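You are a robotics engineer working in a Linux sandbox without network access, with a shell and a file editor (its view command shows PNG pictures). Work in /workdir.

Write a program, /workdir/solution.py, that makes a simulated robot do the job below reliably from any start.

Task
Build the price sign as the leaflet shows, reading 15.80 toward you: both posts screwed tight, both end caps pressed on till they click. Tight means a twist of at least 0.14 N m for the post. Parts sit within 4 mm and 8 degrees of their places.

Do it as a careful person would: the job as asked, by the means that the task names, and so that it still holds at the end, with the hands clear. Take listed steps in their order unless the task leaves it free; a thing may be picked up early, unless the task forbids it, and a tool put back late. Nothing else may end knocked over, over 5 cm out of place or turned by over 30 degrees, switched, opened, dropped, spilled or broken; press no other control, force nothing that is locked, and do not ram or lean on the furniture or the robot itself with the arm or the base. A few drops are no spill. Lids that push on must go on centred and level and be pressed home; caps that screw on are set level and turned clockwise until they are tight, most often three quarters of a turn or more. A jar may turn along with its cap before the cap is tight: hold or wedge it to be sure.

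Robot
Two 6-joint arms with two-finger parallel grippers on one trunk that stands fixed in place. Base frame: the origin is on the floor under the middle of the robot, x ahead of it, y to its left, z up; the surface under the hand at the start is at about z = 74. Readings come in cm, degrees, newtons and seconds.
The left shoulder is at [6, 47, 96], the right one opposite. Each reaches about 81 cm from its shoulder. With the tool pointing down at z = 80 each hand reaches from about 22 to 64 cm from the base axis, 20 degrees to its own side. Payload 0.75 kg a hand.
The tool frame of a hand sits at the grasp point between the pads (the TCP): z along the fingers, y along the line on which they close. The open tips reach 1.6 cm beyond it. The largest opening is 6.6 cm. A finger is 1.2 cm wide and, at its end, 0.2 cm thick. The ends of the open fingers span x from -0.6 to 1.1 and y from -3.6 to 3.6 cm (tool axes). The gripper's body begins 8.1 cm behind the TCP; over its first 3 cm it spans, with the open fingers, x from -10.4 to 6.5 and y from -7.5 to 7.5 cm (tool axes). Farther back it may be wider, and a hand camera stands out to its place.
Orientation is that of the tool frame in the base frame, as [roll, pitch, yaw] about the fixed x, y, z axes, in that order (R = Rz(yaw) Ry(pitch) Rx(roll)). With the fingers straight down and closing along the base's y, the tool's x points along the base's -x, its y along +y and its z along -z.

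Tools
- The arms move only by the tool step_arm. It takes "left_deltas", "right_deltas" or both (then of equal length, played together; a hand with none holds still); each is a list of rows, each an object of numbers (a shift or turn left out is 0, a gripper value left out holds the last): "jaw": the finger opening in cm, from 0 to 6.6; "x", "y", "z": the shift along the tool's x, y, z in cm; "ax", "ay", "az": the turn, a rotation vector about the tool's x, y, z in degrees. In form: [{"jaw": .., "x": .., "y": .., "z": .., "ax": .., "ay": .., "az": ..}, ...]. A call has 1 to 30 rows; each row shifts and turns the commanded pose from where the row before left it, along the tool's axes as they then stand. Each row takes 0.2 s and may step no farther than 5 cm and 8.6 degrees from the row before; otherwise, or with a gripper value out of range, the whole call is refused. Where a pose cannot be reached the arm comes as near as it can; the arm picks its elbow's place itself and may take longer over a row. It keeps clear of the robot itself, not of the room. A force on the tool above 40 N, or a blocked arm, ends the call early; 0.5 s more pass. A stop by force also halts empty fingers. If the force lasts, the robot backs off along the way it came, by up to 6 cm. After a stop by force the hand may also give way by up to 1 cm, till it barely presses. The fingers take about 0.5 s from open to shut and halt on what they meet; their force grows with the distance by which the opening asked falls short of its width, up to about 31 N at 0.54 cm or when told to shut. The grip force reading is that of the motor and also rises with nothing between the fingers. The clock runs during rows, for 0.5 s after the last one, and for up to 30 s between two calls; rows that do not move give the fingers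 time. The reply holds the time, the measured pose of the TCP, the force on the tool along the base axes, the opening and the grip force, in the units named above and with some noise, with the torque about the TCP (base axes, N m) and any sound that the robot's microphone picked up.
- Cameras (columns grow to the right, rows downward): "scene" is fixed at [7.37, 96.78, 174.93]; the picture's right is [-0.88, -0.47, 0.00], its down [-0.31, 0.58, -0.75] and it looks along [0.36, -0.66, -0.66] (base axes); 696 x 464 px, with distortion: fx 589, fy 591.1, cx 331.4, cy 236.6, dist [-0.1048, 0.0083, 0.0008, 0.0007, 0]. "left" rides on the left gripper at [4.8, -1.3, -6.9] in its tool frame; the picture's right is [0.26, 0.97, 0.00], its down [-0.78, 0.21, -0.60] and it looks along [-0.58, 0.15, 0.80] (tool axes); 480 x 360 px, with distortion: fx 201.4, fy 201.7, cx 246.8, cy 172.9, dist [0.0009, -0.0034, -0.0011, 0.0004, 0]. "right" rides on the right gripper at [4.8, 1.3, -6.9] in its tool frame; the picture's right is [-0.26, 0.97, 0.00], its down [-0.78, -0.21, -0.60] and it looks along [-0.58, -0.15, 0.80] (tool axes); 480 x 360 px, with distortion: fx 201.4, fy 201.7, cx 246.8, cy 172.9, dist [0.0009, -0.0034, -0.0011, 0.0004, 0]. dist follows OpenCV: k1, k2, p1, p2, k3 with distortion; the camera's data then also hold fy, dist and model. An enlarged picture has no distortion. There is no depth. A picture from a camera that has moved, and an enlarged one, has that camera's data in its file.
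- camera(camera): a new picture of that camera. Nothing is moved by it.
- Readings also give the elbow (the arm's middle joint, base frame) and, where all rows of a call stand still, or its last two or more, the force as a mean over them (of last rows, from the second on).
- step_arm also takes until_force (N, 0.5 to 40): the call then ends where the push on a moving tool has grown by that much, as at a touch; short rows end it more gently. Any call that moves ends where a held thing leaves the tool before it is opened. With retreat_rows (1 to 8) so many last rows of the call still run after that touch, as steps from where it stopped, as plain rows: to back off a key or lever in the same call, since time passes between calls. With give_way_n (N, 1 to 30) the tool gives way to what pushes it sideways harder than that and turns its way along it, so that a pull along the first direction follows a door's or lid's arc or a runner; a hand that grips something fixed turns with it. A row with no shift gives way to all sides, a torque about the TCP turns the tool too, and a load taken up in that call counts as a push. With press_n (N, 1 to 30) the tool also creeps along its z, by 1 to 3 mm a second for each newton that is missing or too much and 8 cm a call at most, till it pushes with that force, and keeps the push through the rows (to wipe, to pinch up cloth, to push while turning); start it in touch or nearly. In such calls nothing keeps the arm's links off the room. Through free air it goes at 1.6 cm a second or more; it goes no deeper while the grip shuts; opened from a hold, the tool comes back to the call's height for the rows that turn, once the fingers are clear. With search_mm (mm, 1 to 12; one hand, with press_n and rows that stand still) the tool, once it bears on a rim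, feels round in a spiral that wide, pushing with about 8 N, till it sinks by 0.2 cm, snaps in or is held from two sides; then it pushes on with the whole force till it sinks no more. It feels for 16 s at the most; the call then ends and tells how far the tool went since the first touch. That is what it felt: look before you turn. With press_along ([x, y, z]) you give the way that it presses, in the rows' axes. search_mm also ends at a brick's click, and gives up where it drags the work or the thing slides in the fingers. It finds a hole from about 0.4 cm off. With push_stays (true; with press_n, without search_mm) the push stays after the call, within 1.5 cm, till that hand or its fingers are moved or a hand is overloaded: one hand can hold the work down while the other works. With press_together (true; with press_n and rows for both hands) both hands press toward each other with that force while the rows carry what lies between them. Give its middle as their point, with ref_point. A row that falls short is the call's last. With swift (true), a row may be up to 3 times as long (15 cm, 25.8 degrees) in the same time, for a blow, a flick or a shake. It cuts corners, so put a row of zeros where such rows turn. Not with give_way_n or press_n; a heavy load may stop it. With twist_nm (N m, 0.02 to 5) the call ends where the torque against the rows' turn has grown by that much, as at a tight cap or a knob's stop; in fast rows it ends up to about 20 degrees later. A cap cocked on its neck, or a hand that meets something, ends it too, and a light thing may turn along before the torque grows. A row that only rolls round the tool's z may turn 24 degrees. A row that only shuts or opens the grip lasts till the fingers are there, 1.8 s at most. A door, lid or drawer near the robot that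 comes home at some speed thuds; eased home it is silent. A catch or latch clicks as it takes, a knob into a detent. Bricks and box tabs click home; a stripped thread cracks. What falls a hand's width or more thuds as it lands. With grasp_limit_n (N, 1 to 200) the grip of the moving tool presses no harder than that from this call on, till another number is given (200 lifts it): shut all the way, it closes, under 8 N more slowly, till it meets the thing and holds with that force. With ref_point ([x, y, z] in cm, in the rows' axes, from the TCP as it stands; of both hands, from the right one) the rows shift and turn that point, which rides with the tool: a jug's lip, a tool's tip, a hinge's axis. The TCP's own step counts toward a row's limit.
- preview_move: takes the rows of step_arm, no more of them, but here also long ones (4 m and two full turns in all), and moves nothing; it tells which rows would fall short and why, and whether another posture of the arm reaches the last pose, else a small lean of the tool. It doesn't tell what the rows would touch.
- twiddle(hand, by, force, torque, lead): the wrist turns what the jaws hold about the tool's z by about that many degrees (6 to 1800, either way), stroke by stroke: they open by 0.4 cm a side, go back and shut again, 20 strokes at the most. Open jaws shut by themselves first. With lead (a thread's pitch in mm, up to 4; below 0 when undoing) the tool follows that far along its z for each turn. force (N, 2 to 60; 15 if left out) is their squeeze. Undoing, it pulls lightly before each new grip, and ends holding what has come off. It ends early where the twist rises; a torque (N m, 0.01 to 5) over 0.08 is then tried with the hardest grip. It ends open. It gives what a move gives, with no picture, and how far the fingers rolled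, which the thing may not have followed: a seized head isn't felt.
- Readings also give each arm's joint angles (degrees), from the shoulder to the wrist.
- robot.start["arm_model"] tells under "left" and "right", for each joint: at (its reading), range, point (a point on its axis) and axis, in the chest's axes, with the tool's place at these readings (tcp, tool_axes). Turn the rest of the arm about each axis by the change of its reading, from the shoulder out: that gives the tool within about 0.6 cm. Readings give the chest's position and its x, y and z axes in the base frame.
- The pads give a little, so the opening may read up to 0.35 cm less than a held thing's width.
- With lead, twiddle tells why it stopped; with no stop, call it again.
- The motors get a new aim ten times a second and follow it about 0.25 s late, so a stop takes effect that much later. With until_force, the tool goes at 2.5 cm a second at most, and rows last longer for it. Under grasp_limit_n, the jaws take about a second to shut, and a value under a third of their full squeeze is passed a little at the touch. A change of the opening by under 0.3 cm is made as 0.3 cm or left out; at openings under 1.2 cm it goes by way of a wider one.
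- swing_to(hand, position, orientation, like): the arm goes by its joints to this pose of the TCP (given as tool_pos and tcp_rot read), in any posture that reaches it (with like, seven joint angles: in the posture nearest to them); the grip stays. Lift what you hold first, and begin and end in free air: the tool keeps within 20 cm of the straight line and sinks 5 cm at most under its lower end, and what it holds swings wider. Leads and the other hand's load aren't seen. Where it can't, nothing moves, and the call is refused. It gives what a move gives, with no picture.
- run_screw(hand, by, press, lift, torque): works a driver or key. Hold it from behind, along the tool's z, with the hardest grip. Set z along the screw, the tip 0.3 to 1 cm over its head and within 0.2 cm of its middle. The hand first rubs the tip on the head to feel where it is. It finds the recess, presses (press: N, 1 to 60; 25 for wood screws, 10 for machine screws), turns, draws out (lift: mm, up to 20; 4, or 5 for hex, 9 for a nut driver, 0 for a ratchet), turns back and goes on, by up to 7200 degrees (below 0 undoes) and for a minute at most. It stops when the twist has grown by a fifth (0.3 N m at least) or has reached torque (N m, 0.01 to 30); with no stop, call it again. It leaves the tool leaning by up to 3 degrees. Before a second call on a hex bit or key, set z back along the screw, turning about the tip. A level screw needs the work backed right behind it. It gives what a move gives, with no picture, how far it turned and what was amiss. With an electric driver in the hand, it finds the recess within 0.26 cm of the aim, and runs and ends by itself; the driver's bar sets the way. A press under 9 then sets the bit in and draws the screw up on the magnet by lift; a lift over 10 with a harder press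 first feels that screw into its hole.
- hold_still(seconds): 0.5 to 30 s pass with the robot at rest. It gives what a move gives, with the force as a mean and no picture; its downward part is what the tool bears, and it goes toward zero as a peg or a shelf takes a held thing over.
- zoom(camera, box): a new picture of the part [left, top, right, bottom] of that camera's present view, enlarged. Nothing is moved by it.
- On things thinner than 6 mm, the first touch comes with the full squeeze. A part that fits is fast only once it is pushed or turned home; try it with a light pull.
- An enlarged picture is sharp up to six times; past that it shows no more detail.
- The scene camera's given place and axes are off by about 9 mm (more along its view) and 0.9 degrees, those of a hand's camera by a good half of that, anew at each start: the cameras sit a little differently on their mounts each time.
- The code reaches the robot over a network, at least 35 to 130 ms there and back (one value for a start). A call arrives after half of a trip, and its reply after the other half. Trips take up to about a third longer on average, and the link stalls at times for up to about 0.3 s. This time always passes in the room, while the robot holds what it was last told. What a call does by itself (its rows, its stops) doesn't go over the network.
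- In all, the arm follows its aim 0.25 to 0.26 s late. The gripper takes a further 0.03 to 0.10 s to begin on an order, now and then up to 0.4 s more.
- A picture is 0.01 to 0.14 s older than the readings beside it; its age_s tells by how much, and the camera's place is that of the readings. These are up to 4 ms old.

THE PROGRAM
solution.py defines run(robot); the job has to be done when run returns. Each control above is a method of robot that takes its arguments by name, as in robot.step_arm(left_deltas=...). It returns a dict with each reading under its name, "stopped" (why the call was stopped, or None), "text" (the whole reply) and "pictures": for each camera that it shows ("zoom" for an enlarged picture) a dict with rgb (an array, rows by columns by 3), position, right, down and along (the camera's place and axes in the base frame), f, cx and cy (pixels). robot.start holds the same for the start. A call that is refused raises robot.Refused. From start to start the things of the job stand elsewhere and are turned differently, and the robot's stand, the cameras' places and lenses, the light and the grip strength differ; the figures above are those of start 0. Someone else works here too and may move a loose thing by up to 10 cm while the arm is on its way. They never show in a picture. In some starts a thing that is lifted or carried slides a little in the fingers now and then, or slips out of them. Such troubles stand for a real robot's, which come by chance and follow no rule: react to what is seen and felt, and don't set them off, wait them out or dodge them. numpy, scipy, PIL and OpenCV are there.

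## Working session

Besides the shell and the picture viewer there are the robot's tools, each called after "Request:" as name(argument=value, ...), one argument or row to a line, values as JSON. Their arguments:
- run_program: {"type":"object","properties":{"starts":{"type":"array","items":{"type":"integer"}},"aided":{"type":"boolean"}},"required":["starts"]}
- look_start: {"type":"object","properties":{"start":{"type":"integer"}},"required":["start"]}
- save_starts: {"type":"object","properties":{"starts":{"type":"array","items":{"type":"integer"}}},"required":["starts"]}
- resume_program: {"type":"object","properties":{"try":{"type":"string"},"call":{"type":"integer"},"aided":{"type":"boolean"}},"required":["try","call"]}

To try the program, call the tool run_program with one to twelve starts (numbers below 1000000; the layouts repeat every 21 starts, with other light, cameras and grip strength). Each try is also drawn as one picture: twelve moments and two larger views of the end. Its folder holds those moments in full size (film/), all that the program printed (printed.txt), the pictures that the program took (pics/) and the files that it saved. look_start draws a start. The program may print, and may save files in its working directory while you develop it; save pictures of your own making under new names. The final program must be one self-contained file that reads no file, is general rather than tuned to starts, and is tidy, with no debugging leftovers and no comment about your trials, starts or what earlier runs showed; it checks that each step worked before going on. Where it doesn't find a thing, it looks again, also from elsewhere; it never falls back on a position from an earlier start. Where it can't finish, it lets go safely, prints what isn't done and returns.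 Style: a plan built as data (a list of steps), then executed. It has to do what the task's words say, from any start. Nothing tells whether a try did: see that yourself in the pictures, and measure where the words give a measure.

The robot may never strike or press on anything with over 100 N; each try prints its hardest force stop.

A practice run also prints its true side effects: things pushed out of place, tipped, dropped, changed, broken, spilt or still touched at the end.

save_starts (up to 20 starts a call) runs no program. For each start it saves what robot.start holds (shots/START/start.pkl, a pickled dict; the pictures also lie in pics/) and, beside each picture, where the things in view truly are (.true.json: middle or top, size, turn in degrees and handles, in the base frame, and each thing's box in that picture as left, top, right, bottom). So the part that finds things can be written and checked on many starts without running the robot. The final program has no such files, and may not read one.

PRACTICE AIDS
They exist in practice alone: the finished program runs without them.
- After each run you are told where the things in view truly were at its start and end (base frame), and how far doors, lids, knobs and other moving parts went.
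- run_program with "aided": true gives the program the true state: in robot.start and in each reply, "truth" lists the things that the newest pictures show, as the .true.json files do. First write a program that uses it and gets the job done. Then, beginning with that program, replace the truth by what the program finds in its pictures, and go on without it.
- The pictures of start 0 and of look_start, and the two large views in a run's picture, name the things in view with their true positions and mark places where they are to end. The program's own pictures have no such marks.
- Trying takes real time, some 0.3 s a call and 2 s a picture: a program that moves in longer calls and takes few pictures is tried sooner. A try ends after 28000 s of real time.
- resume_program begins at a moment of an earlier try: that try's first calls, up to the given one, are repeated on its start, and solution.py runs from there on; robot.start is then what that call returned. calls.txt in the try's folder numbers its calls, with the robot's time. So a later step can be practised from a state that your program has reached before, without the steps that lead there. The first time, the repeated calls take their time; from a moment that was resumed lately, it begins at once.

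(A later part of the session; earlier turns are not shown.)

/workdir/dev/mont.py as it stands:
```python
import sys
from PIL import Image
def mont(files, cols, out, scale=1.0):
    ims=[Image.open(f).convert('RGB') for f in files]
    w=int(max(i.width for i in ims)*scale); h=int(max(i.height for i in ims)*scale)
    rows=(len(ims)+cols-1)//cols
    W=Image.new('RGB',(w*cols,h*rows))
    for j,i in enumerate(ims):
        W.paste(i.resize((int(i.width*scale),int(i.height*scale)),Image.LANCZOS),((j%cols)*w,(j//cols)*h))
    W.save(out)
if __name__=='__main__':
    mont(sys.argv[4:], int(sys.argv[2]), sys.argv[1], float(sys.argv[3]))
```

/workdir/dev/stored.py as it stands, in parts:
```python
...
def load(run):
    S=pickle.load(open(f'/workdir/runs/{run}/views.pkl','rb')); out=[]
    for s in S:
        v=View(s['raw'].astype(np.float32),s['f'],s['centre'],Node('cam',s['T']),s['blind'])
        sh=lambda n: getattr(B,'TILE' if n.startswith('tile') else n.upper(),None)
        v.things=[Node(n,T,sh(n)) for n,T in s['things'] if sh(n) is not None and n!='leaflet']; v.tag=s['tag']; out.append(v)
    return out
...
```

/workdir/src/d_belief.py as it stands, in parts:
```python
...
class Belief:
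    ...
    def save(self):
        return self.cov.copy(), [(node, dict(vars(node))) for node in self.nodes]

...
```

View /workdir/runs/054_start1001/film.png

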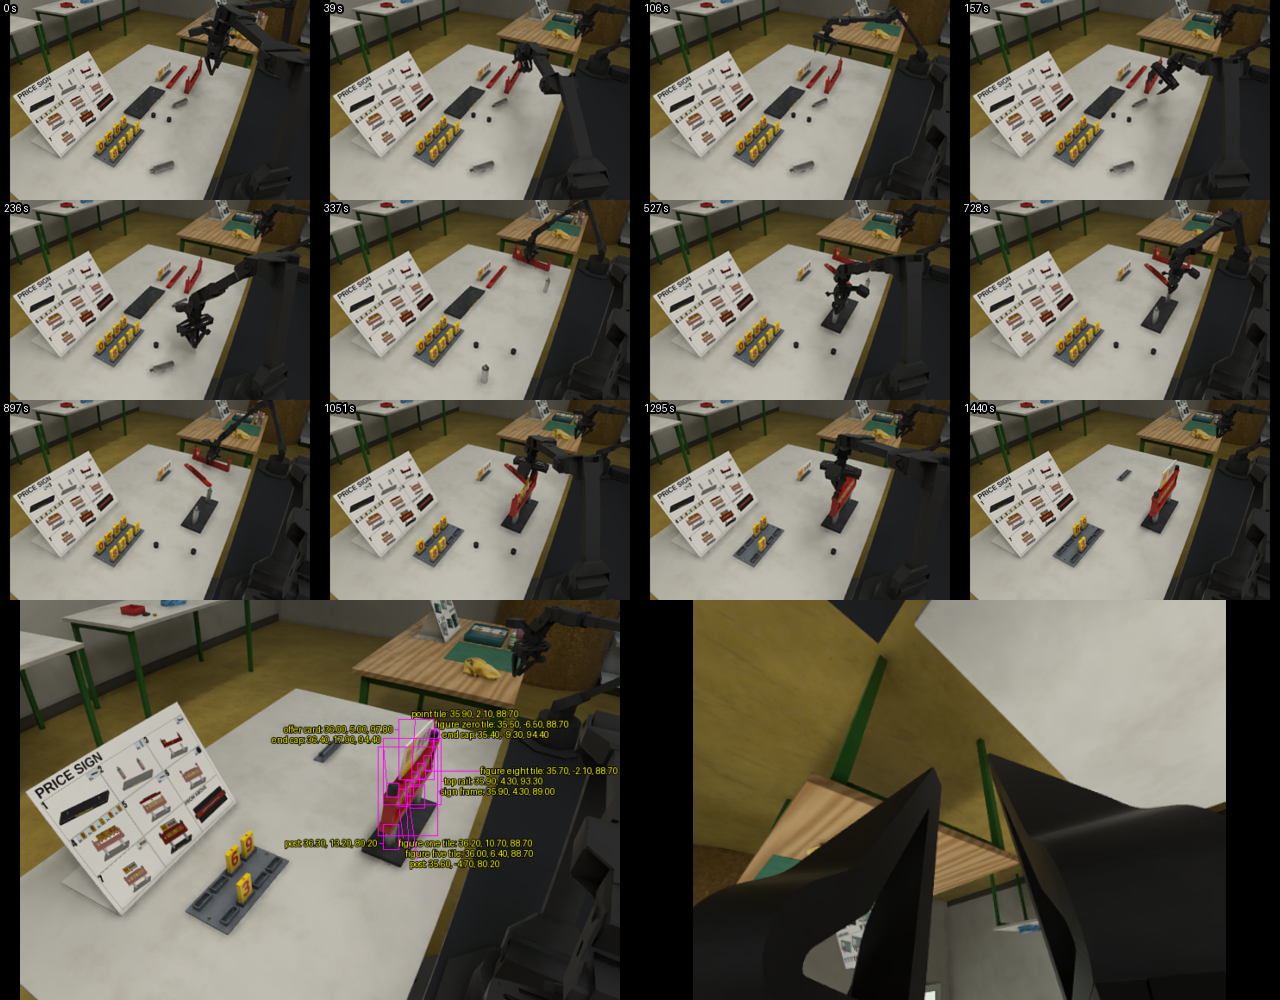

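```bash
cd /workdir; cat runs/054_start1001/printed.txt; tail -75 runs/054_start1001/calls.txt | cut -c1-60 | paste - - - ; ls runs/054_start1001/pics | tail -30; ls runs/054_start1001/film; cat dev/drive.py
```

```text
Trying to seat the tile "0": the left arm cannot reach that pose
The sign is built.
1115 1366.5 s step_arm	1116 1367.5 s step_arm	1117 1368.4 s swing_to
1118 1370.2 s step_arm	1119 1370.3 s preview_move	1120 1375.4 s step_arm
1121 1375.5 s zoom	1122 1377.2 s step_arm	1123 1377.2 s zoom
1124 1378.9 s step_arm	1125 1379.7 s step_arm	1126 1380.6 s step_arm
1127 1381.4 s step_arm	1128 1383.0 s step_arm	1129 1384.3 s step_arm
1130 1385.0 s step_arm	1131 1385.8 s step_arm	1132 1386.6 s step_arm
1133 1387.4 s step_arm	1134 1388.3 s step_arm	1135 1389.1 s step_arm
1136 1389.9 s step_arm	1137 1391.2 s step_arm	1138 1392.3 s step_arm
1139 1393.3 s step_arm	1140 1394.1 s swing_to	1141 1395.2 s step_arm
1142 1396.0 s swing_to	1143 1396.8 s step_arm	1144 1397.7 s step_arm
1145 1398.5 s swing_to	1146 1399.6 s step_arm	1147 1400.6 s swing_to
1148 1401.4 s step_arm	1149 1402.2 s step_arm	1150 1403.5 s step_arm
1151 1404.2 s step_arm	1152 1405.0 s step_arm	1153 1405.8 s step_arm
1154 1405.8 s zoom	1155 1406.3 s preview_move	1156 1411.2 s step_arm
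1157 1411.2 s zoom	1158 1413.2 s step_arm	1159 1413.3 s zoom
1160 1413.6 s zoom	1161 1414.0 s zoom	1162 1415.1 s step_arm
1163 1415.9 s step_arm	1164 1416.0 s zoom	1165 1417.2 s step_arm
1166 1417.9 s step_arm	1167 1418.7 s step_arm	1168 1419.5 s step_arm
1169 1420.2 s step_arm	1170 1421.0 s step_arm	1171 1421.8 s step_arm
1172 1422.5 s step_arm	1173 1423.3 s step_arm	1174 1424.4 s step_arm
1175 1425.2 s step_arm	1176 1425.9 s step_arm	1177 1426.8 s step_arm
1178 1427.6 s step_arm	1179 1428.3 s step_arm	1180 1429.1 s step_arm
1181 1429.9 s step_arm	1182 1430.7 s swing_to	1183 1430.8 s zoom
1184 1432.6 s step_arm	1185 1434.3 s step_arm	1186 1434.4 s zoom
1187 1434.8 s preview_move	1188 1440.2 s step_arm	1189 1440.2 s zoom
942_zoom.json
942_zoom.png
943_zoom.json
943_zoom.png
952_zoom.json
952_zoom.png
954_zoom.json
954_zoom.png
959_zoom.json
959_zoom.png
961_zoom.json
961_zoom.png
963_zoom.json
963_zoom.png
968_zoom.json
968_zoom.png
973_zoom.json
973_zoom.png
975_zoom.json
975_zoom.png
976_zoom.json
976_zoom.png
977_zoom.json
977_zoom.png
979_zoom.json
979_zoom.png
996_zoom.json
996_zoom.png
999_zoom.json
999_zoom.png
00_0s.png
01_39s.png
02_106s.png
03_157s.png
04_236s.png
05_337s.png
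06_527s.png
07_728s.png
08_897s.png
09_1051s.png
10_1295s.png
11_1440s.png
from dbg import *
from k_job import *
import glob, traceback, builtins
from layouts import layout
NAMES={'frame':'sign frame','rail':'top rail','post':'post','cap':'end cap','base':'sign base','card':'offer card'}
def compare(c,robot):
    """belief against the truth seen so far"""
    out=[]
    for t in c.things:
        key=NAMES.get(t.name.split()[-1]) if t.name!='card stand' else None
        L=[u for u in robot.truth if u['name']==key]
        if L:
            u=min(L,key=lambda u:np.linalg.norm(u['centre'][:2]-t.middle[:2]))
            out.append('%s(%.0f,%.0f h%.0f up%.1f) d%.1f y%.0f'%(t.name,*t.middle[:2],heading(t.world) if t.shape is not POST else np.degrees(np.arctan2(t.world[1,2],t.world[0,2])),t.world[2,2],np.linalg.norm(u['centre'][:2]-t.middle[:2]),u['yaw']))
    log('   cmp','; '.join(out),'MISSING' if c.missing else '',[m.name for m in c.missing] or '')
def drive(robot,state=None,until=99,trace=False,hook=None):
    robot=Spy(robot); instrument(Cell); t0=time.time()
    if trace: trace_moves()
    if state: c=load_state(glob.glob('/workdir/runs/%s*/%s.pkl'%state)[0],robot)
    else: c=Builder(robot); c.k=0
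    try:
        for step in c.plan()[c.k:until]:
            log('##',c.k,step.title,'call',robot.n,'cpu %.0f'%time.process_time(),'wall %.0f'%(time.time()-t0))
            if not c.attempt(step): log('!! GAVE UP'); print('GAVE UP',step.title); break
            c.k+=1; save_state(c,f's{c.k}')
            if c.k in(1,4) and robot.start.get('truth'):
                robot.camera(camera='scene'); compare(c,robot)
            if hook: hook(c)
        c.attempt(Step('let go and stand clear', c.stand_clear), 4, search=False)
        robot.camera(camera='scene')
        for t in robot.truth: log(t['name'],t['centre'],t['yaw'],t['tilt'],t['foot_top_z'])
    except Exception: log('!! CRASH',traceback.format_exc()[-900:]); print('CRASH'); save_state(c,'exit')
    log('## end','call',robot.n,'cpu %.0f'%time.process_time(),'wall %.0f'%(time.time()-t0))
    return c
```

```bash
cd /workdir; rm -f /tmp/m.png; P=runs/054_start1001/pics; ls $P | grep -E "^11[2-8].*png" | tr '\n' ' '; python3 dev/mont.py /tmp/m.png 3 1.0 $P/1154_zoom.png $P/1157_zoom.png $P/1159_zoom.png $P/1160_zoom.png $P/1161_zoom.png $P/1164_zoom.png $P/1183_zoom.png $P/1186_zoom.png $P/1189_zoom.png
```

```text
1120_zoom.png 1122_zoom.png 1126_zoom.png 1129_zoom.png 1131_zoom.png 1132_zoom.png 1133_zoom.png 1136_zoom.png 1146_zoom.png 1149_zoom.png 1157_zoom.png 115_zoom.png 116_zoom.png 1179_zoom.png 1181_zoom.png 118_zoom.png Traceback (most recent call last):
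  File "/workdir/dev/mont.py", line 12, in <module>
    mont(sys.argv[4:], int(sys.argv[2]), sys.argv[1], float(sys.argv[3]))
    ~~~~^^^^^^^^^^^^^^^^^^^^^^^^^^^^^^^^^^^^^^^^^^^^^^^^^^^^^^^^^^^^^^^^^
  File "/workdir/dev/mont.py", line 4, in mont
    ims=[Image.open(f).convert('RGB') for f in files]
         ~~~~~~~~~~^^^
    fp = builtins.open(filename, "rb")
FileNotFoundError: [Errno 2] No such file or directory: 'runs/054_start1001/pics/1154_zoom.png'
```

View /tmp/m.png

```text
The path /tmp/m.png does not exist. Please provide a valid path.
```

```bash
cd /workdir; P=runs/054_start1001/pics; ls $P | grep png | sort -n | tail -16 | tr '\n' ' '; python3 dev/mont.py /tmp/m.png 3 0.9 $(ls $P | grep png | sort -n | tail -12 | sed "s#^#$P/#"); cat dev/mont.py; cat dev/dbg.py
```

```text
1133_zoom.png 1136_zoom.png 1146_zoom.png 1149_zoom.png 1157_zoom.png 1179_zoom.png 1181_zoom.png 1212_zoom.png 1215_zoom.png 1217_zoom.png 1218_zoom.png 1219_zoom.png 1222_zoom.png 1241_zoom.png 1244_zoom.png 1248_zoom.png import sys
from PIL import Image
def mont(files, cols, out, scale=1.0):
    ims=[Image.open(f).convert('RGB') for f in files]
    w=int(max(i.width for i in ims)*scale); h=int(max(i.height for i in ims)*scale)
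    rows=(len(ims)+cols-1)//cols
    W=Image.new('RGB',(w*cols,h*rows))
    for j,i in enumerate(ims):
        W.paste(i.resize((int(i.width*scale),int(i.height*scale)),Image.LANCZOS),((j%cols)*w,(j//cols)*h))
    W.save(out)
if __name__=='__main__':
    mont(sys.argv[4:], int(sys.argv[2]), sys.argv[1], float(sys.argv[3]))
"""development helpers: logging, overlays, truth"""
import sys, pickle, os, time
sys.path.insert(0,'/workdir/src')
from g_cell import *
from PIL import Image
np.set_printoptions(precision=2,suppress=True,linewidth=200)
LOG=[None]
def log(*a):
    if LOG[0] is None: LOG[0]=open('log.txt','a')
    print(*a,file=LOG[0],flush=True)
def overlay(view, bodies, others=None, k=2, gain=190):
    img=np.clip((view.raw.clip(0)**0.75)*gain,0,255).astype(np.uint8)
    img=cv2.resize(img,None,fx=k,fy=k,interpolation=cv2.INTER_CUBIC)
    if view.blind.any():
        cs,_=cv2.findContours(cv2.resize(view.blind,None,fx=k,fy=k,interpolation=cv2.INTER_NEAREST),cv2.RETR_LIST,cv2.CHAIN_APPROX_SIMPLE)
        cv2.drawContours(img,cs,-1,(90,90,255),1)
    bodies=[b for b in bodies if view.shows(b)]
    for b in bodies:
        p=Edges(view,b,bodies if others is None else others,gap=5,most=2000)
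        for uv,o in zip(p.uv,p.outer):
            x,y=(uv+0.5)*k-0.5
            cv2.circle(img,(int(round(x*8)),int(round(y*8))),8,(0,255,0) if o else (0,255,255),-1,cv2.LINE_AA,3)
    return img
def sheet(imgs, cols, out='/tmp/m.png', scale=1):
    h=max(i.shape[0] for i in imgs); w=max(i.shape[1] for i in imgs); rows=(len(imgs)+cols-1)//cols
    W=np.zeros((h*rows,w*cols,3),np.uint8)
    for j,i in enumerate(imgs): W[(j//cols)*h:(j//cols)*h+i.shape[0],(j%cols)*w:(j%cols)*w+i.shape[1]]=i
    if scale!=1: W=cv2.resize(W,None,fx=scale,fy=scale,interpolation=cv2.INTER_AREA)
    Image.fromarray(W).save(out)
class Spy:
    """wraps the robot: counts calls, keeps the last reply"""
    def __init__(s,robot): s.robot=robot; s.start=robot.start; s.Refused=robot.Refused; s.n=0; s.last=robot.start; s.truth={}
    def __getattr__(s,name):
        f=getattr(s.robot,name)
        def g(**kw):
            s.n+=1; r=f(**kw); s.last=r
            if r.get('truth'): s.truth=r['truth']
            if r.get('stopped') or name in ('twiddle',) or 'press_n' in kw or 'heard' in r.get('text','') or 'click' in r.get('text','') or 'thud' in r.get('text','') or r.get('sound'):
                log(f'  [{s.n} {name}]', {k:v for k,v in kw.items() if 'deltas' not in k}, (r.get('stopped') or '')[:90], '|', [l for l in r['text'].split('\n') if not l.startswith(('left','right','chest','stopped'))])
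            return r
        return g
NV=[0]
def instrument(cls):
    old=cls.take_in
    def take_in(self,view):
        t=time.time(); marks=old(self,view); NV[0]+=1
        os.makedirs('v',exist_ok=True)
        Image.fromarray(overlay(view,self.things,k=1)).save(f'v/{NV[0]:03d}.jpg',quality=90)
        log(f'  v{NV[0]:03d} [{self.robot.n}] {view.camera.name} f{view.f:.0f} %.1fs'%(time.time()-t),' '.join(f'{b.name}:{m:.2f}' for b,m in marks.items() if m<0.75 or b.parent in [a.tool for a in self.arms]),'(%d)'%len(marks))
        return marks
    cls.take_in=take_in

import builtins; builtins.log=log
def save_state(c,name):
    r=c.robot; n=r.n; c.robot=None
    for a in c.arms: a.robot=None
    import io
    class P(pickle.Pickler):
        def persistent_id(self,o): return SHARED.get(id(o))
    with open(f'{name}.pkl','wb') as f: P(f).dump((n,c))
    c.robot=r
    for a in c.arms: a.robot=r
    log(f'== saved {name} at call {n}')
def shared():
    import h_grasps as H
    d={k:v for k,v in vars(H).items() if isinstance(v,H.Shape)}; d.update({'K'+k:v for k,v in H.KINDS.items()}); return d
class _S(dict):
    def get(s,i):
        if not s: s.update({id(v):k for k,v in shared().items()})
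        return dict.get(s,i)
SHARED=_S()
def load_state(path,robot=None):
    d=shared()
    class U(pickle.Unpickler):
        def persistent_load(self,k): return d[k]
    n,c=U(open(path,'rb')).load(); c.robot=robot
    for a in c.arms: a.robot=robot
    if robot is not None: robot.n=n
    return c
def trace_moves():
    old=Arm.nudge
    def nudge(s,T,*a):
        b=s.tool.at-T[:3,3]; old(s,T,*a); log(f'     nudge [{s.robot.n}]',b,'->',s.tool.at-T[:3,3],'%.1f deg'%apart(T,s.tool.world)[1],'F',s.force)
    Arm.nudge=nudge
    og=Arm.glide
    def glide(s,T,*a):
        og(s,T,*a); log(f'     glide [{s.robot.n}]',s.tool.at-T[:3,3],'%.1f deg'%apart(T,s.tool.world)[1],'F',s.force)
    Arm.glide=glide
```

View /tmp/m.png

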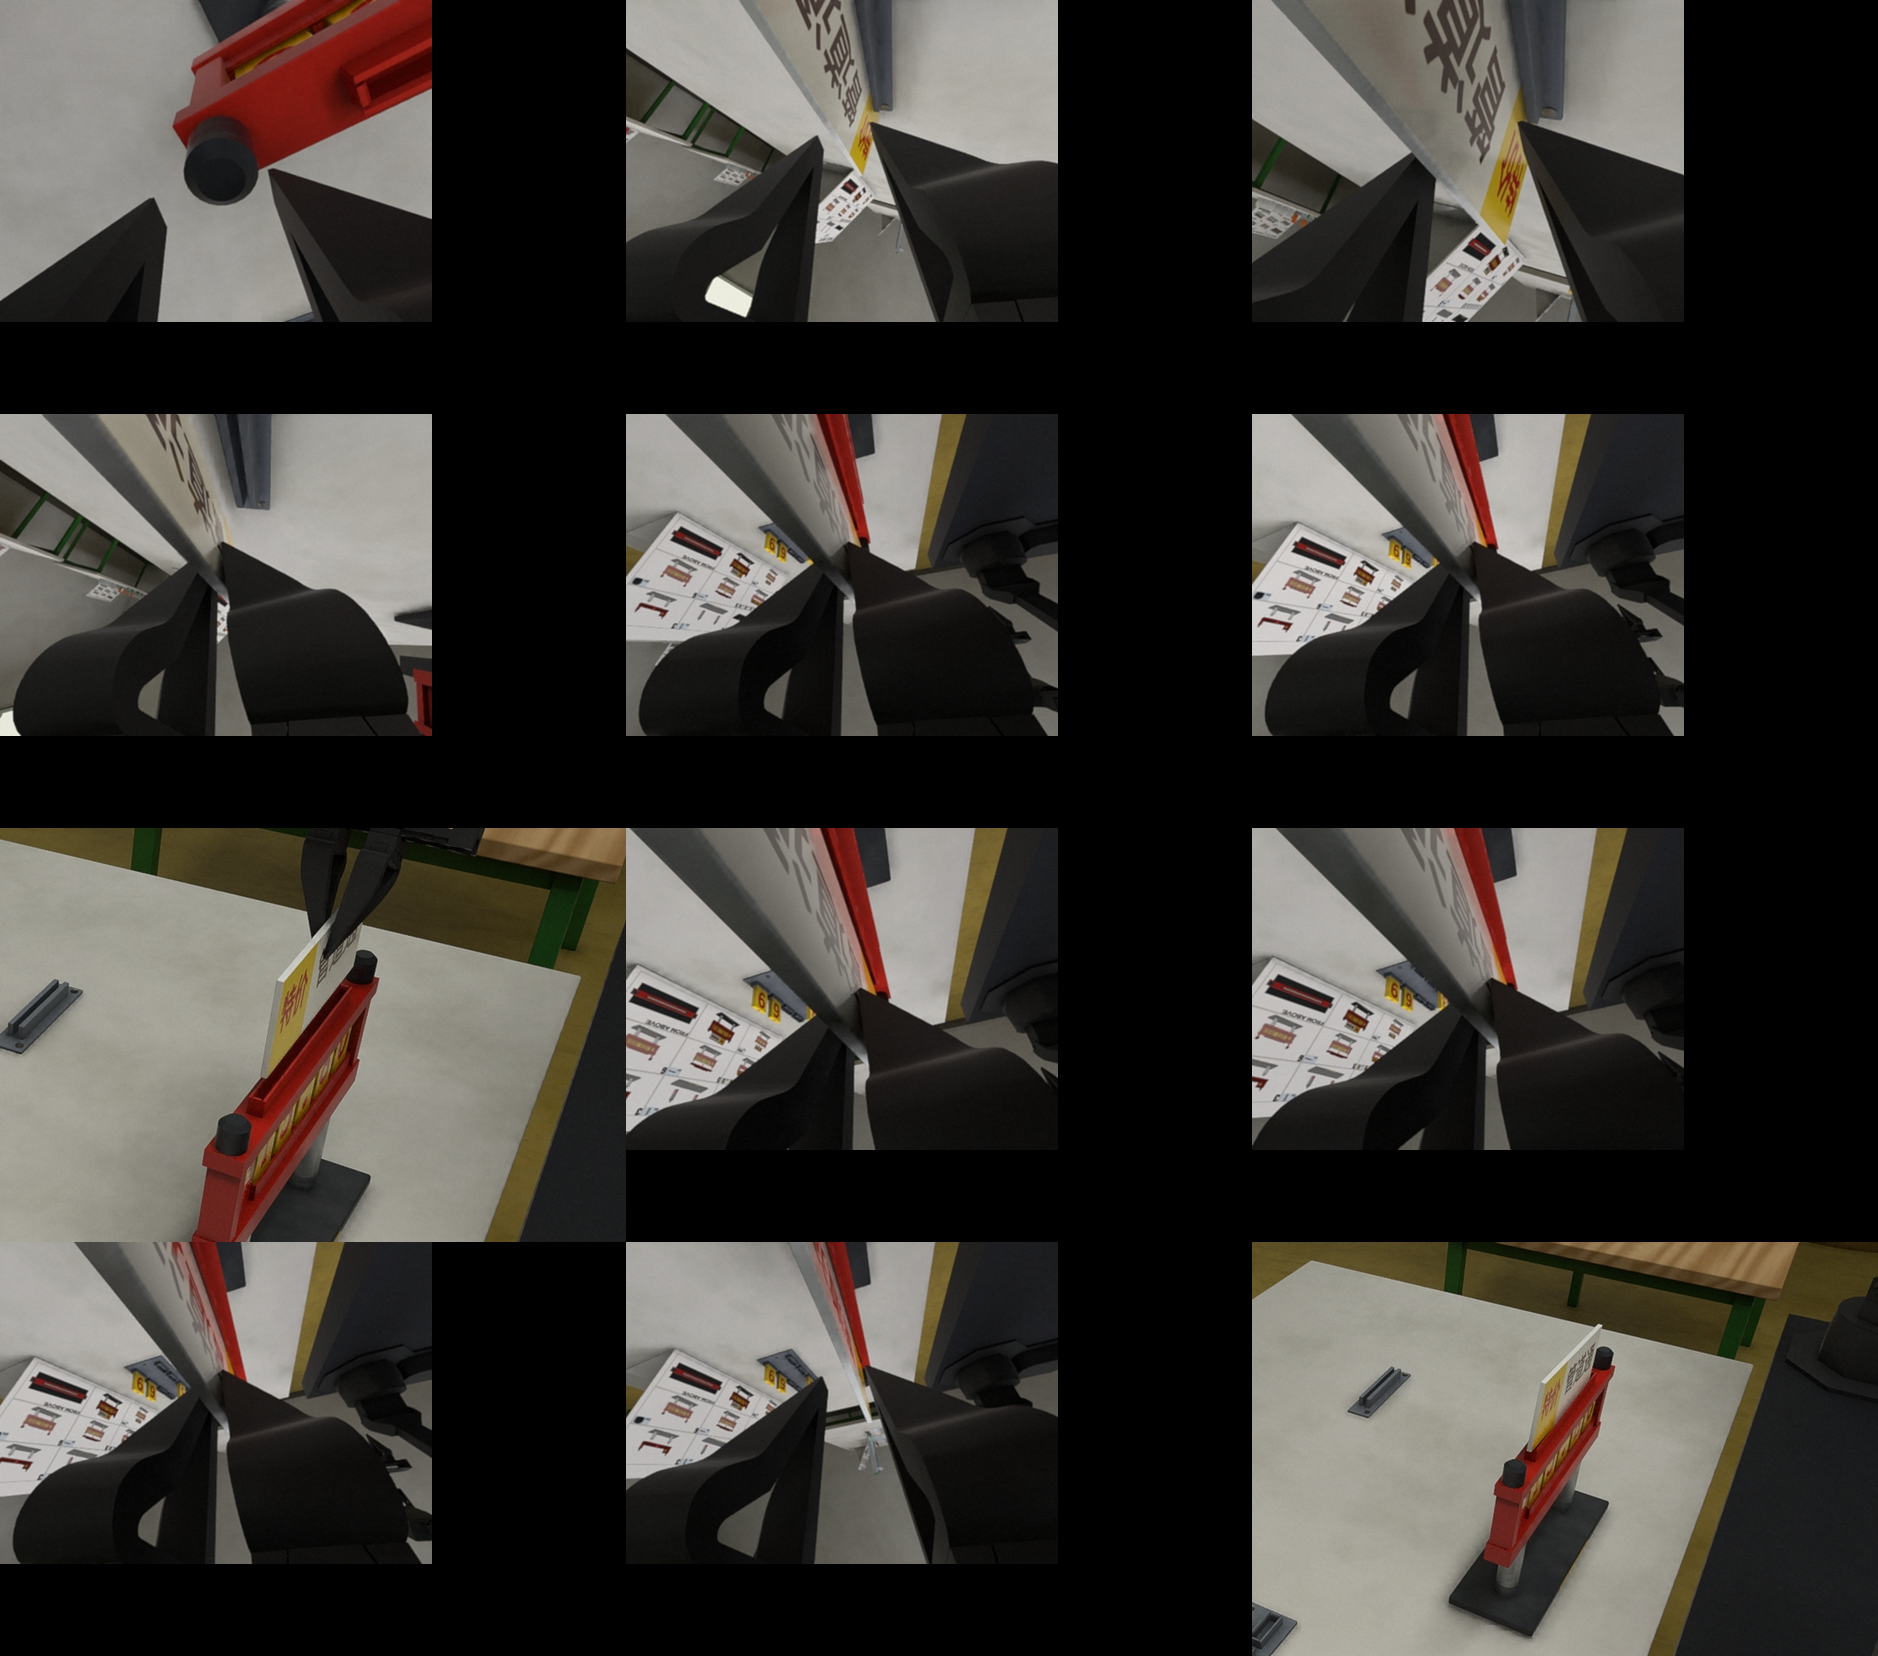

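```bash
cd /workdir; P=runs/054_start1001/pics; rm -f /tmp/m.png; python3 - <<'E'
from PIL import Image
P='/workdir/runs/054_start1001/pics/'
a=Image.open(P+'1218_zoom.png').crop((200,60,460,360)).resize((780,900),Image.LANCZOS)
b=Image.open(P+'1248_zoom.png').crop((250,70,432,280)).resize((780,900),Image.LANCZOS)
W=Image.new('RGB',(1560,900)); W.paste(a,(0,0)); W.paste(b,(780,0)); W.save('/tmp/m.png')
E
```

```text
(no output)
```

View /tmp/m.png

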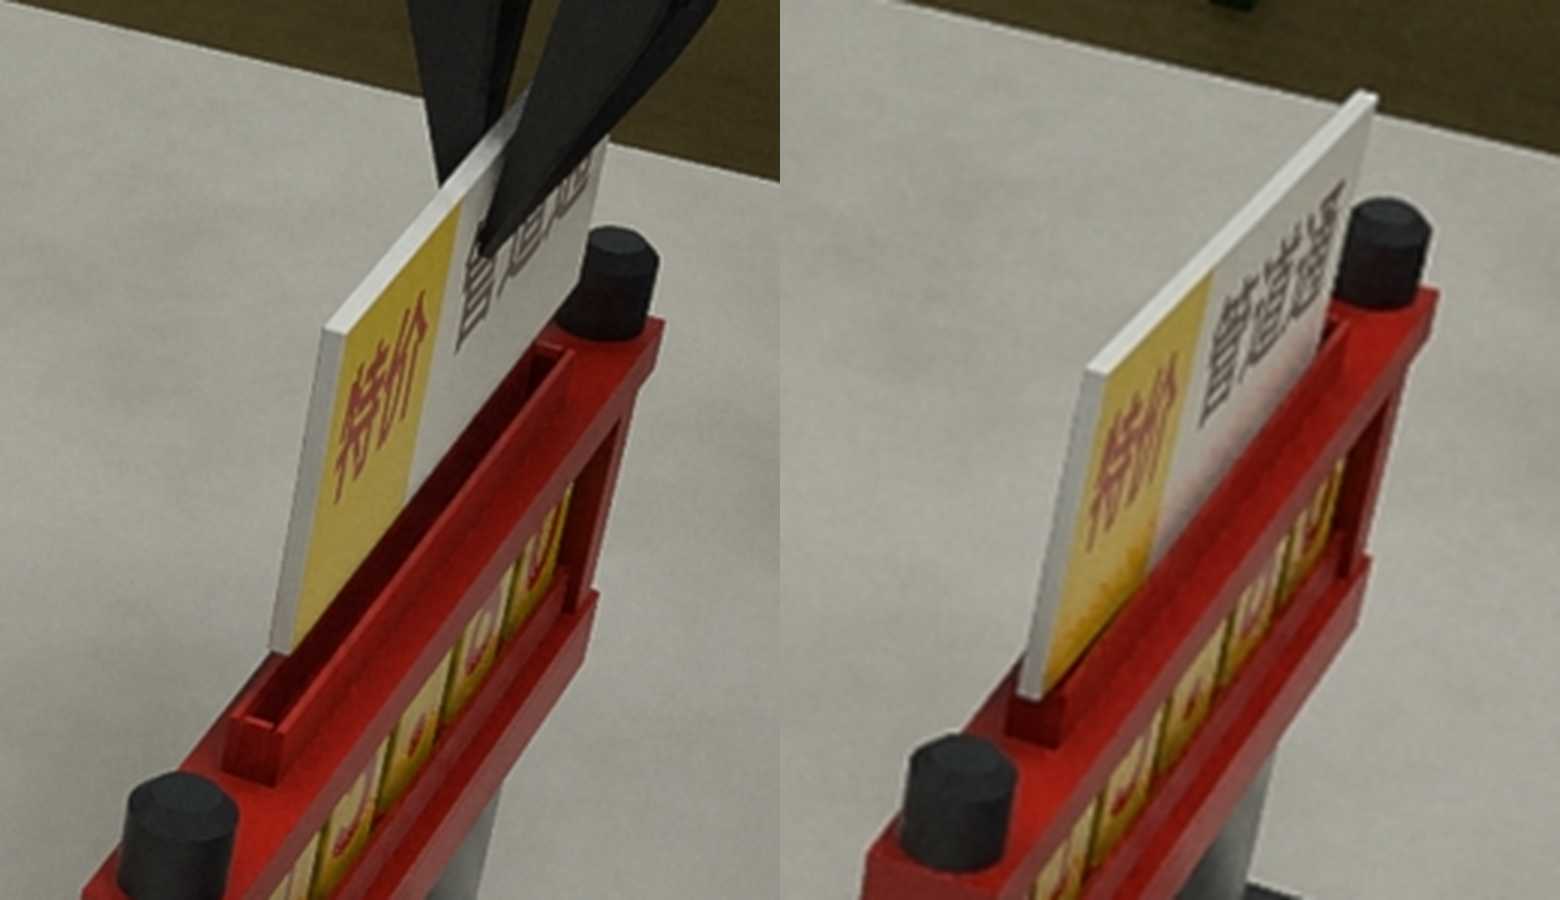

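```bash
cd /workdir; sed -n 55,130p src/d_belief.py; grep -n "def slack" -A6 src/a_geometry.py; sed -n 22,66p src/i_find.py; cat dev/stub_full.py; python3 - <<'E'
import pickle,glob,json
f=glob.glob('shots/*/pics/*scene*.true.json')[0]; d=json.load(open(f)); print([t for t in (d if isinstance(d,list) else d['things']) if 'card' in t['name']])
E
```

```text
        self.read(self.q)


class Belief:
    """The joint covariance of the nodes' errors."""

    def __init__(self):
        self.cov, self.nodes = np.zeros((0, 0)), []

    def add(self, node, spread):
        node.slot = slice(len(self.cov), len(self.cov) + len(spread))
        self.cov = np.pad(self.cov, (0, len(spread)))
        self.nodes.append(node)
        self.loosen(node, spread)
        return node

    def loosen(self, node, spread, axes=None):
        """Lets a node be off by more, along the given axes (a pose in the base frame) or its own."""
        A = np.diag(spread) if axes is None else adjoint(inv(node.world) @ axes) * spread
        self.cov[node.slot, node.slot] += A @ A.T

    def fade(self, node, share):
        self.cov[node.slot] *= share
        self.cov[:, node.slot] *= share

    def pin(self, node, T, parent, spread, axes=None):
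        """Sets a node's pose anew and forgets what was known of it."""
        node.T, node.parent = T, parent
        self.fade(node, 0.0)
        self.loosen(node, spread, axes)

    def rates(self, node):
        """How a node's pose changes with the errors, as twists in the base frame."""
        D = np.zeros((6, len(self.cov)))
        while node is not None:
            if node.slot:
                D[:, node.slot] = node.own_rates()
            node = node.parent
        return D

    def relative(self, node, other):
        return adjoint(inv(node.world)) @ (self.rates(node) - self.rates(other))

    def doubt(self, node, other):
        """The standard deviations of a node's pose against another's."""
        D = self.relative(node, other)
        return np.sqrt(np.abs(np.diag(D @ self.cov @ D.T)))

    def attach(self, node, parent):
        """Lets a node ride on another from now on."""
        F = np.eye(len(self.cov))
        F[node.slot] = self.relative(node, parent)
        self.cov = F @ self.cov @ F.T
        node.T, node.parent = node.world if parent is None else inv(parent.world) @ node.world, parent

    def constrain(self, node, other, T, axes, spread):
        """Takes in that a node has the pose T, to within spread along the given axes, against another node."""
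        used = np.isfinite(spread)
        A = adjoint(inv(axes) @ node.world)
        H, miss = (A @ self.relative(node, other))[used], (A @ twist(inv(node.world) @ T))[used]
        gain = self.cov @ H.T @ np.linalg.inv(H @ self.cov @ H.T + np.diag(spread[used] ** 2))
        self.correct(gain @ miss)
        self.cov = self.cov - gain @ H @ self.cov

    def correct(self, step):
        for node in self.nodes:
            if np.abs(step[node.slot]).max() > 1e-7:
                node.shift(step[node.slot])

    def save(self):
        return self.cov.copy(), [(node, dict(vars(node))) for node in self.nodes]

    def restore(self, saved):
        self.cov = saved[0].copy()
        for node, values in saved[1]:
            vars(node).update(values)
102:def slack(cm=0, degrees=0):
103-    """How far a pose may be off, along and about its own axes."""
104-    return np.r_[np.broadcast_to(cm, 3), np.radians(np.broadcast_to(degrees, 3))].astype(float)
        labels[above.paint(np.zeros_like(labels), shape, T @ offset, origin=origin) > 0] = k + 1
    around = (cv2.dilate(labels, np.ones((2 * band + 1,) * 2)) > 0) & (labels == 0)
    colours = np.array([''] + [shape.colour for shape, _ in pieces])
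    return {c: ((colours == c)[labels] - 0.5 * around).astype(np.float32) for c in set(colours[1:]) - {'white'}}


def sightings(view, hidden, on_table, pieces, rests, yaws):
    """Poses on the table in which pieces (shape, offset) cover their colours in a view, the best first."""
    cloud = np.vstack([apply(offset, shape.box) for shape, offset in pieces])
    middle, span = (cloud.min(0) + cloud.max(0)) / 2, np.linalg.norm(np.ptp(cloud, axis=0))
    level, scale = TABLE + apply(rests[0], middle)[2], int(np.clip(50 / span, 1, 5) + 0.5)
    above, uv, ground = overhead(view, level, scale)
    free = view.open_at(uv) & (cv2.remap(hidden, uv, None, cv2.INTER_NEAREST) == 0) & on_table(ground)
    maps = {shape.colour: (2 * cv2.remap(view.colour_map(shape.colour), uv, None, cv2.INTER_LINEAR) - 1) * free for shape, _ in pieces}
    blobs = cv2.GaussianBlur(sum(m.clip(0) for c, m in maps.items() if c != 'white'), (0, 0), span * scale / 6)
    half, reach, band = int((0.6 * span + 2) * scale), int((span / 3 + 1) * scale), max(2, int(0.7 * scale))
    maps = {c: np.pad(m, half + reach) for c, m in maps.items()}
    free, found = np.pad(free.astype(np.float32), half + reach), []
    for _ in range(10):
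        _, strength, _, anchor = cv2.minMaxLoc(blobs)
        if strength < 0.04:
            break
        cv2.circle(blobs, anchor, int(1.3 * reach), 0, -1)
        window = tuple(slice(a, a + 2 * (half + reach) + 1) for a in anchor[::-1])
        for rest, yaw in itertools.product(rests, yaws):
            T = turn(Z, yaw) @ rest
            T = pose((above.on_level(anchor, level) - apply(T, middle)) * (1, 1, 0) + TABLE * Z) @ T
            shown = stencil(above, pieces, T, np.subtract(anchor, half), 2 * half + 1, band)
            _, score, _, at = cv2.minMaxLoc(sum(cv2.matchTemplate(maps[c][window], s, cv2.TM_CCORR) for c, s in shown.items()))
            weights = sum(np.abs(s) for s in shown.values())
            seen = (weights * free[window][at[1]:at[1] + 2 * half + 1, at[0]:at[0] + 2 * half + 1]).sum()
            if score > 0.3 * seen + 0.1 * weights.sum():
                found.append((score, pose(np.r_[np.subtract(at[::-1], reach) / scale, 0]) @ T))
    return [T for _, T in sorted(found, key=lambda sighting: -sighting[0])]


def try_pose(view, pieces, others, T, spread):
    """Fits pieces (shape, offset) near the pose T with all else held still; returns their mean mark and the pose."""
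    belief, root = Belief(), Node('trial', T)
    belief.loosen(belief.add(root, slack()), spread, pose(apply(T, pieces[0][0].middle)))
    bodies = [Node('piece', offset, shape, root) for shape, offset in pieces]
    still = View(view.raw, view.f, view.centre, Node('camera', view.camera.world), view.blind)
    return agreement(fit(belief, still, bodies, bodies + others)), root.T


import sys; sys.path.insert(0,'/workdir/dev')
from drive import *
def run(robot):
    drive(robot)
[{'name': 'offer card', 'centre': [64.0, -35.0, 78.1], 'size': [18.0, 0.5, 7.5], 'yaw': -90.0, 'tilt': 0, 'foot_top_z': [74.4, 81.9], 'box': [316, 155, 344, 200]}]
```

```bash
cd /workdir; for s in 328 329 330 331 332 334 336 337 338 340; do echo "== $s"; sed -n '/seat the card call/,/check the finished/p' runs/053_start$s/log.txt | grep -E "jaw|   at |sits|watched|TROUB" | cut -c1-150; done
```

```text
== 328
   jaw 0.4 0.5 lean 22.493695313690292 skew 0.0 q [ 20.  54.  56.  23.  64. 103.] at [0.51 0.   6.44]
   at [-0.02  0.08 -0.04  0.3   0.26  0.02] [-2.  -3.3 -3.3]
   sits [ 0.03  0.03  0.    0.09 -0.27  0.13]
== 329
   jaw 1.52 0.5 lean 38.575284471149935 skew 24.999999999973404 q [17. 63. 43. 30. 47. 84.] at [ 0.56 -0.16  6.33]
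   at [ 0.05  0.08  0.07  0.47 -0.94 -0.06] [-2.9 -1.8 -3. ]
   sits [ 0.03 -0.01  0.01  0.02 -0.25  0.08]
== 330
   jaw 0.38 0.5 lean 29.95778821716039 skew 0.0 q [17. 53. 59. 33. 62. 94.] at [0.56 0.   6.37]
   at [ 0.19  0.03  0.2   0.6  -1.4  -0.04] [-6.8 -7.4 -5.1]
   sits [ 0.01 -0.02  0.01  0.04 -0.16  0.14]
== 331
   jaw 0.38 0.5 lean 29.615827314658002 skew 0.0 q [ 2. 60. 44. 28. 76. 82.] at [0.56 0.   6.37]
   at [-0.04  0.04 -0.07  0.26  0.26  0.12] [-4.9 -5.4 -3.5]
   sits [0.01 0.05 0.   0.11 0.03 0.22]
== 332
   jaw 0.38 0.5 lean 30.115939743426264 skew 0.0 q [12. 63. 40. 29. 71. 88.] at [0.56 0.   6.37]
   at [-0.03  0.03 -0.08  0.15  0.38 -0.16] [-3.9 -4.1 -3.4]
   sits [ 0.04 -0.01  0.01  0.19 -0.29  0.16]
== 334
   jaw 0.41 0.5 lean 37.368049112627695 skew 0.0 q [18. 59. 51. 45. 65. 94.] at [0.6  0.   6.29]
   at [-0.08  0.1  -0.14  0.02  1.25  0.14] [-4.7 -4.7 -3.7]
   sits [ 0.03  0.07  0.01  0.29 -0.14  0.14]
== 336
   jaw 0.38 0.5 lean 37.65079716705775 skew 0.0 q [ 9. 63. 42. 39. 72. 92.] at [0.6  0.   6.29]
   at [-0.24 -0.05  0.05  0.21  0.09  0.11] [-0.1  0.4 -0.7]
   sits [-0.01 -0.01  0.01  0.38  0.19  0.09]
== 337
   jaw 1.43 0.5 lean 38.11117590026849 skew 24.999999999973404 q [16. 61. 47. 33. 44. 82.] at [ 0.56 -0.16  6.33]
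!! TROUBLE seat the card : the card sticks in its slot
   at [-0.24  0.19  0.77  0.17  2.6  -0.26] [2.8 3.5 1.3]
   watched from [ 0.66 -0.56 -0.5 ] tool play [ 0.   -0.11  0.21 -0.1  -0.09  0.22]
   at [-0.07 -0.02 -0.28  0.28  0.18 -0.26] [-6.1 -7.5 -5.3]
   sits [ 0.01 -0.01  0.    0.2  -0.13 -0.11]
== 338
   jaw 1.46 0.5 lean 37.78979582455884 skew 24.999999999973404 q [18. 61. 47. 28. 43. 84.] at [ 0.56 -0.16  6.33]
   at [ 0.12  0.05  0.13  0.45 -1.54  0.03] [2.8 6.9 2.2]
   sits [ 0.03 -0.02  0.01  0.03 -0.31 -0.04]
== 340
   jaw 0.39 0.5 lean 29.705460805451118 skew 0.0 q [18. 54. 57. 30. 64. 99.] at [0.56 0.   6.37]
   at [ 0.07  0.11 -0.04  0.26  0.09  0.18] [-1.6 -2.3 -1.2]
   sits [ 0.01  0.04  0.01  0.36 -0.01  0.2 ]
```

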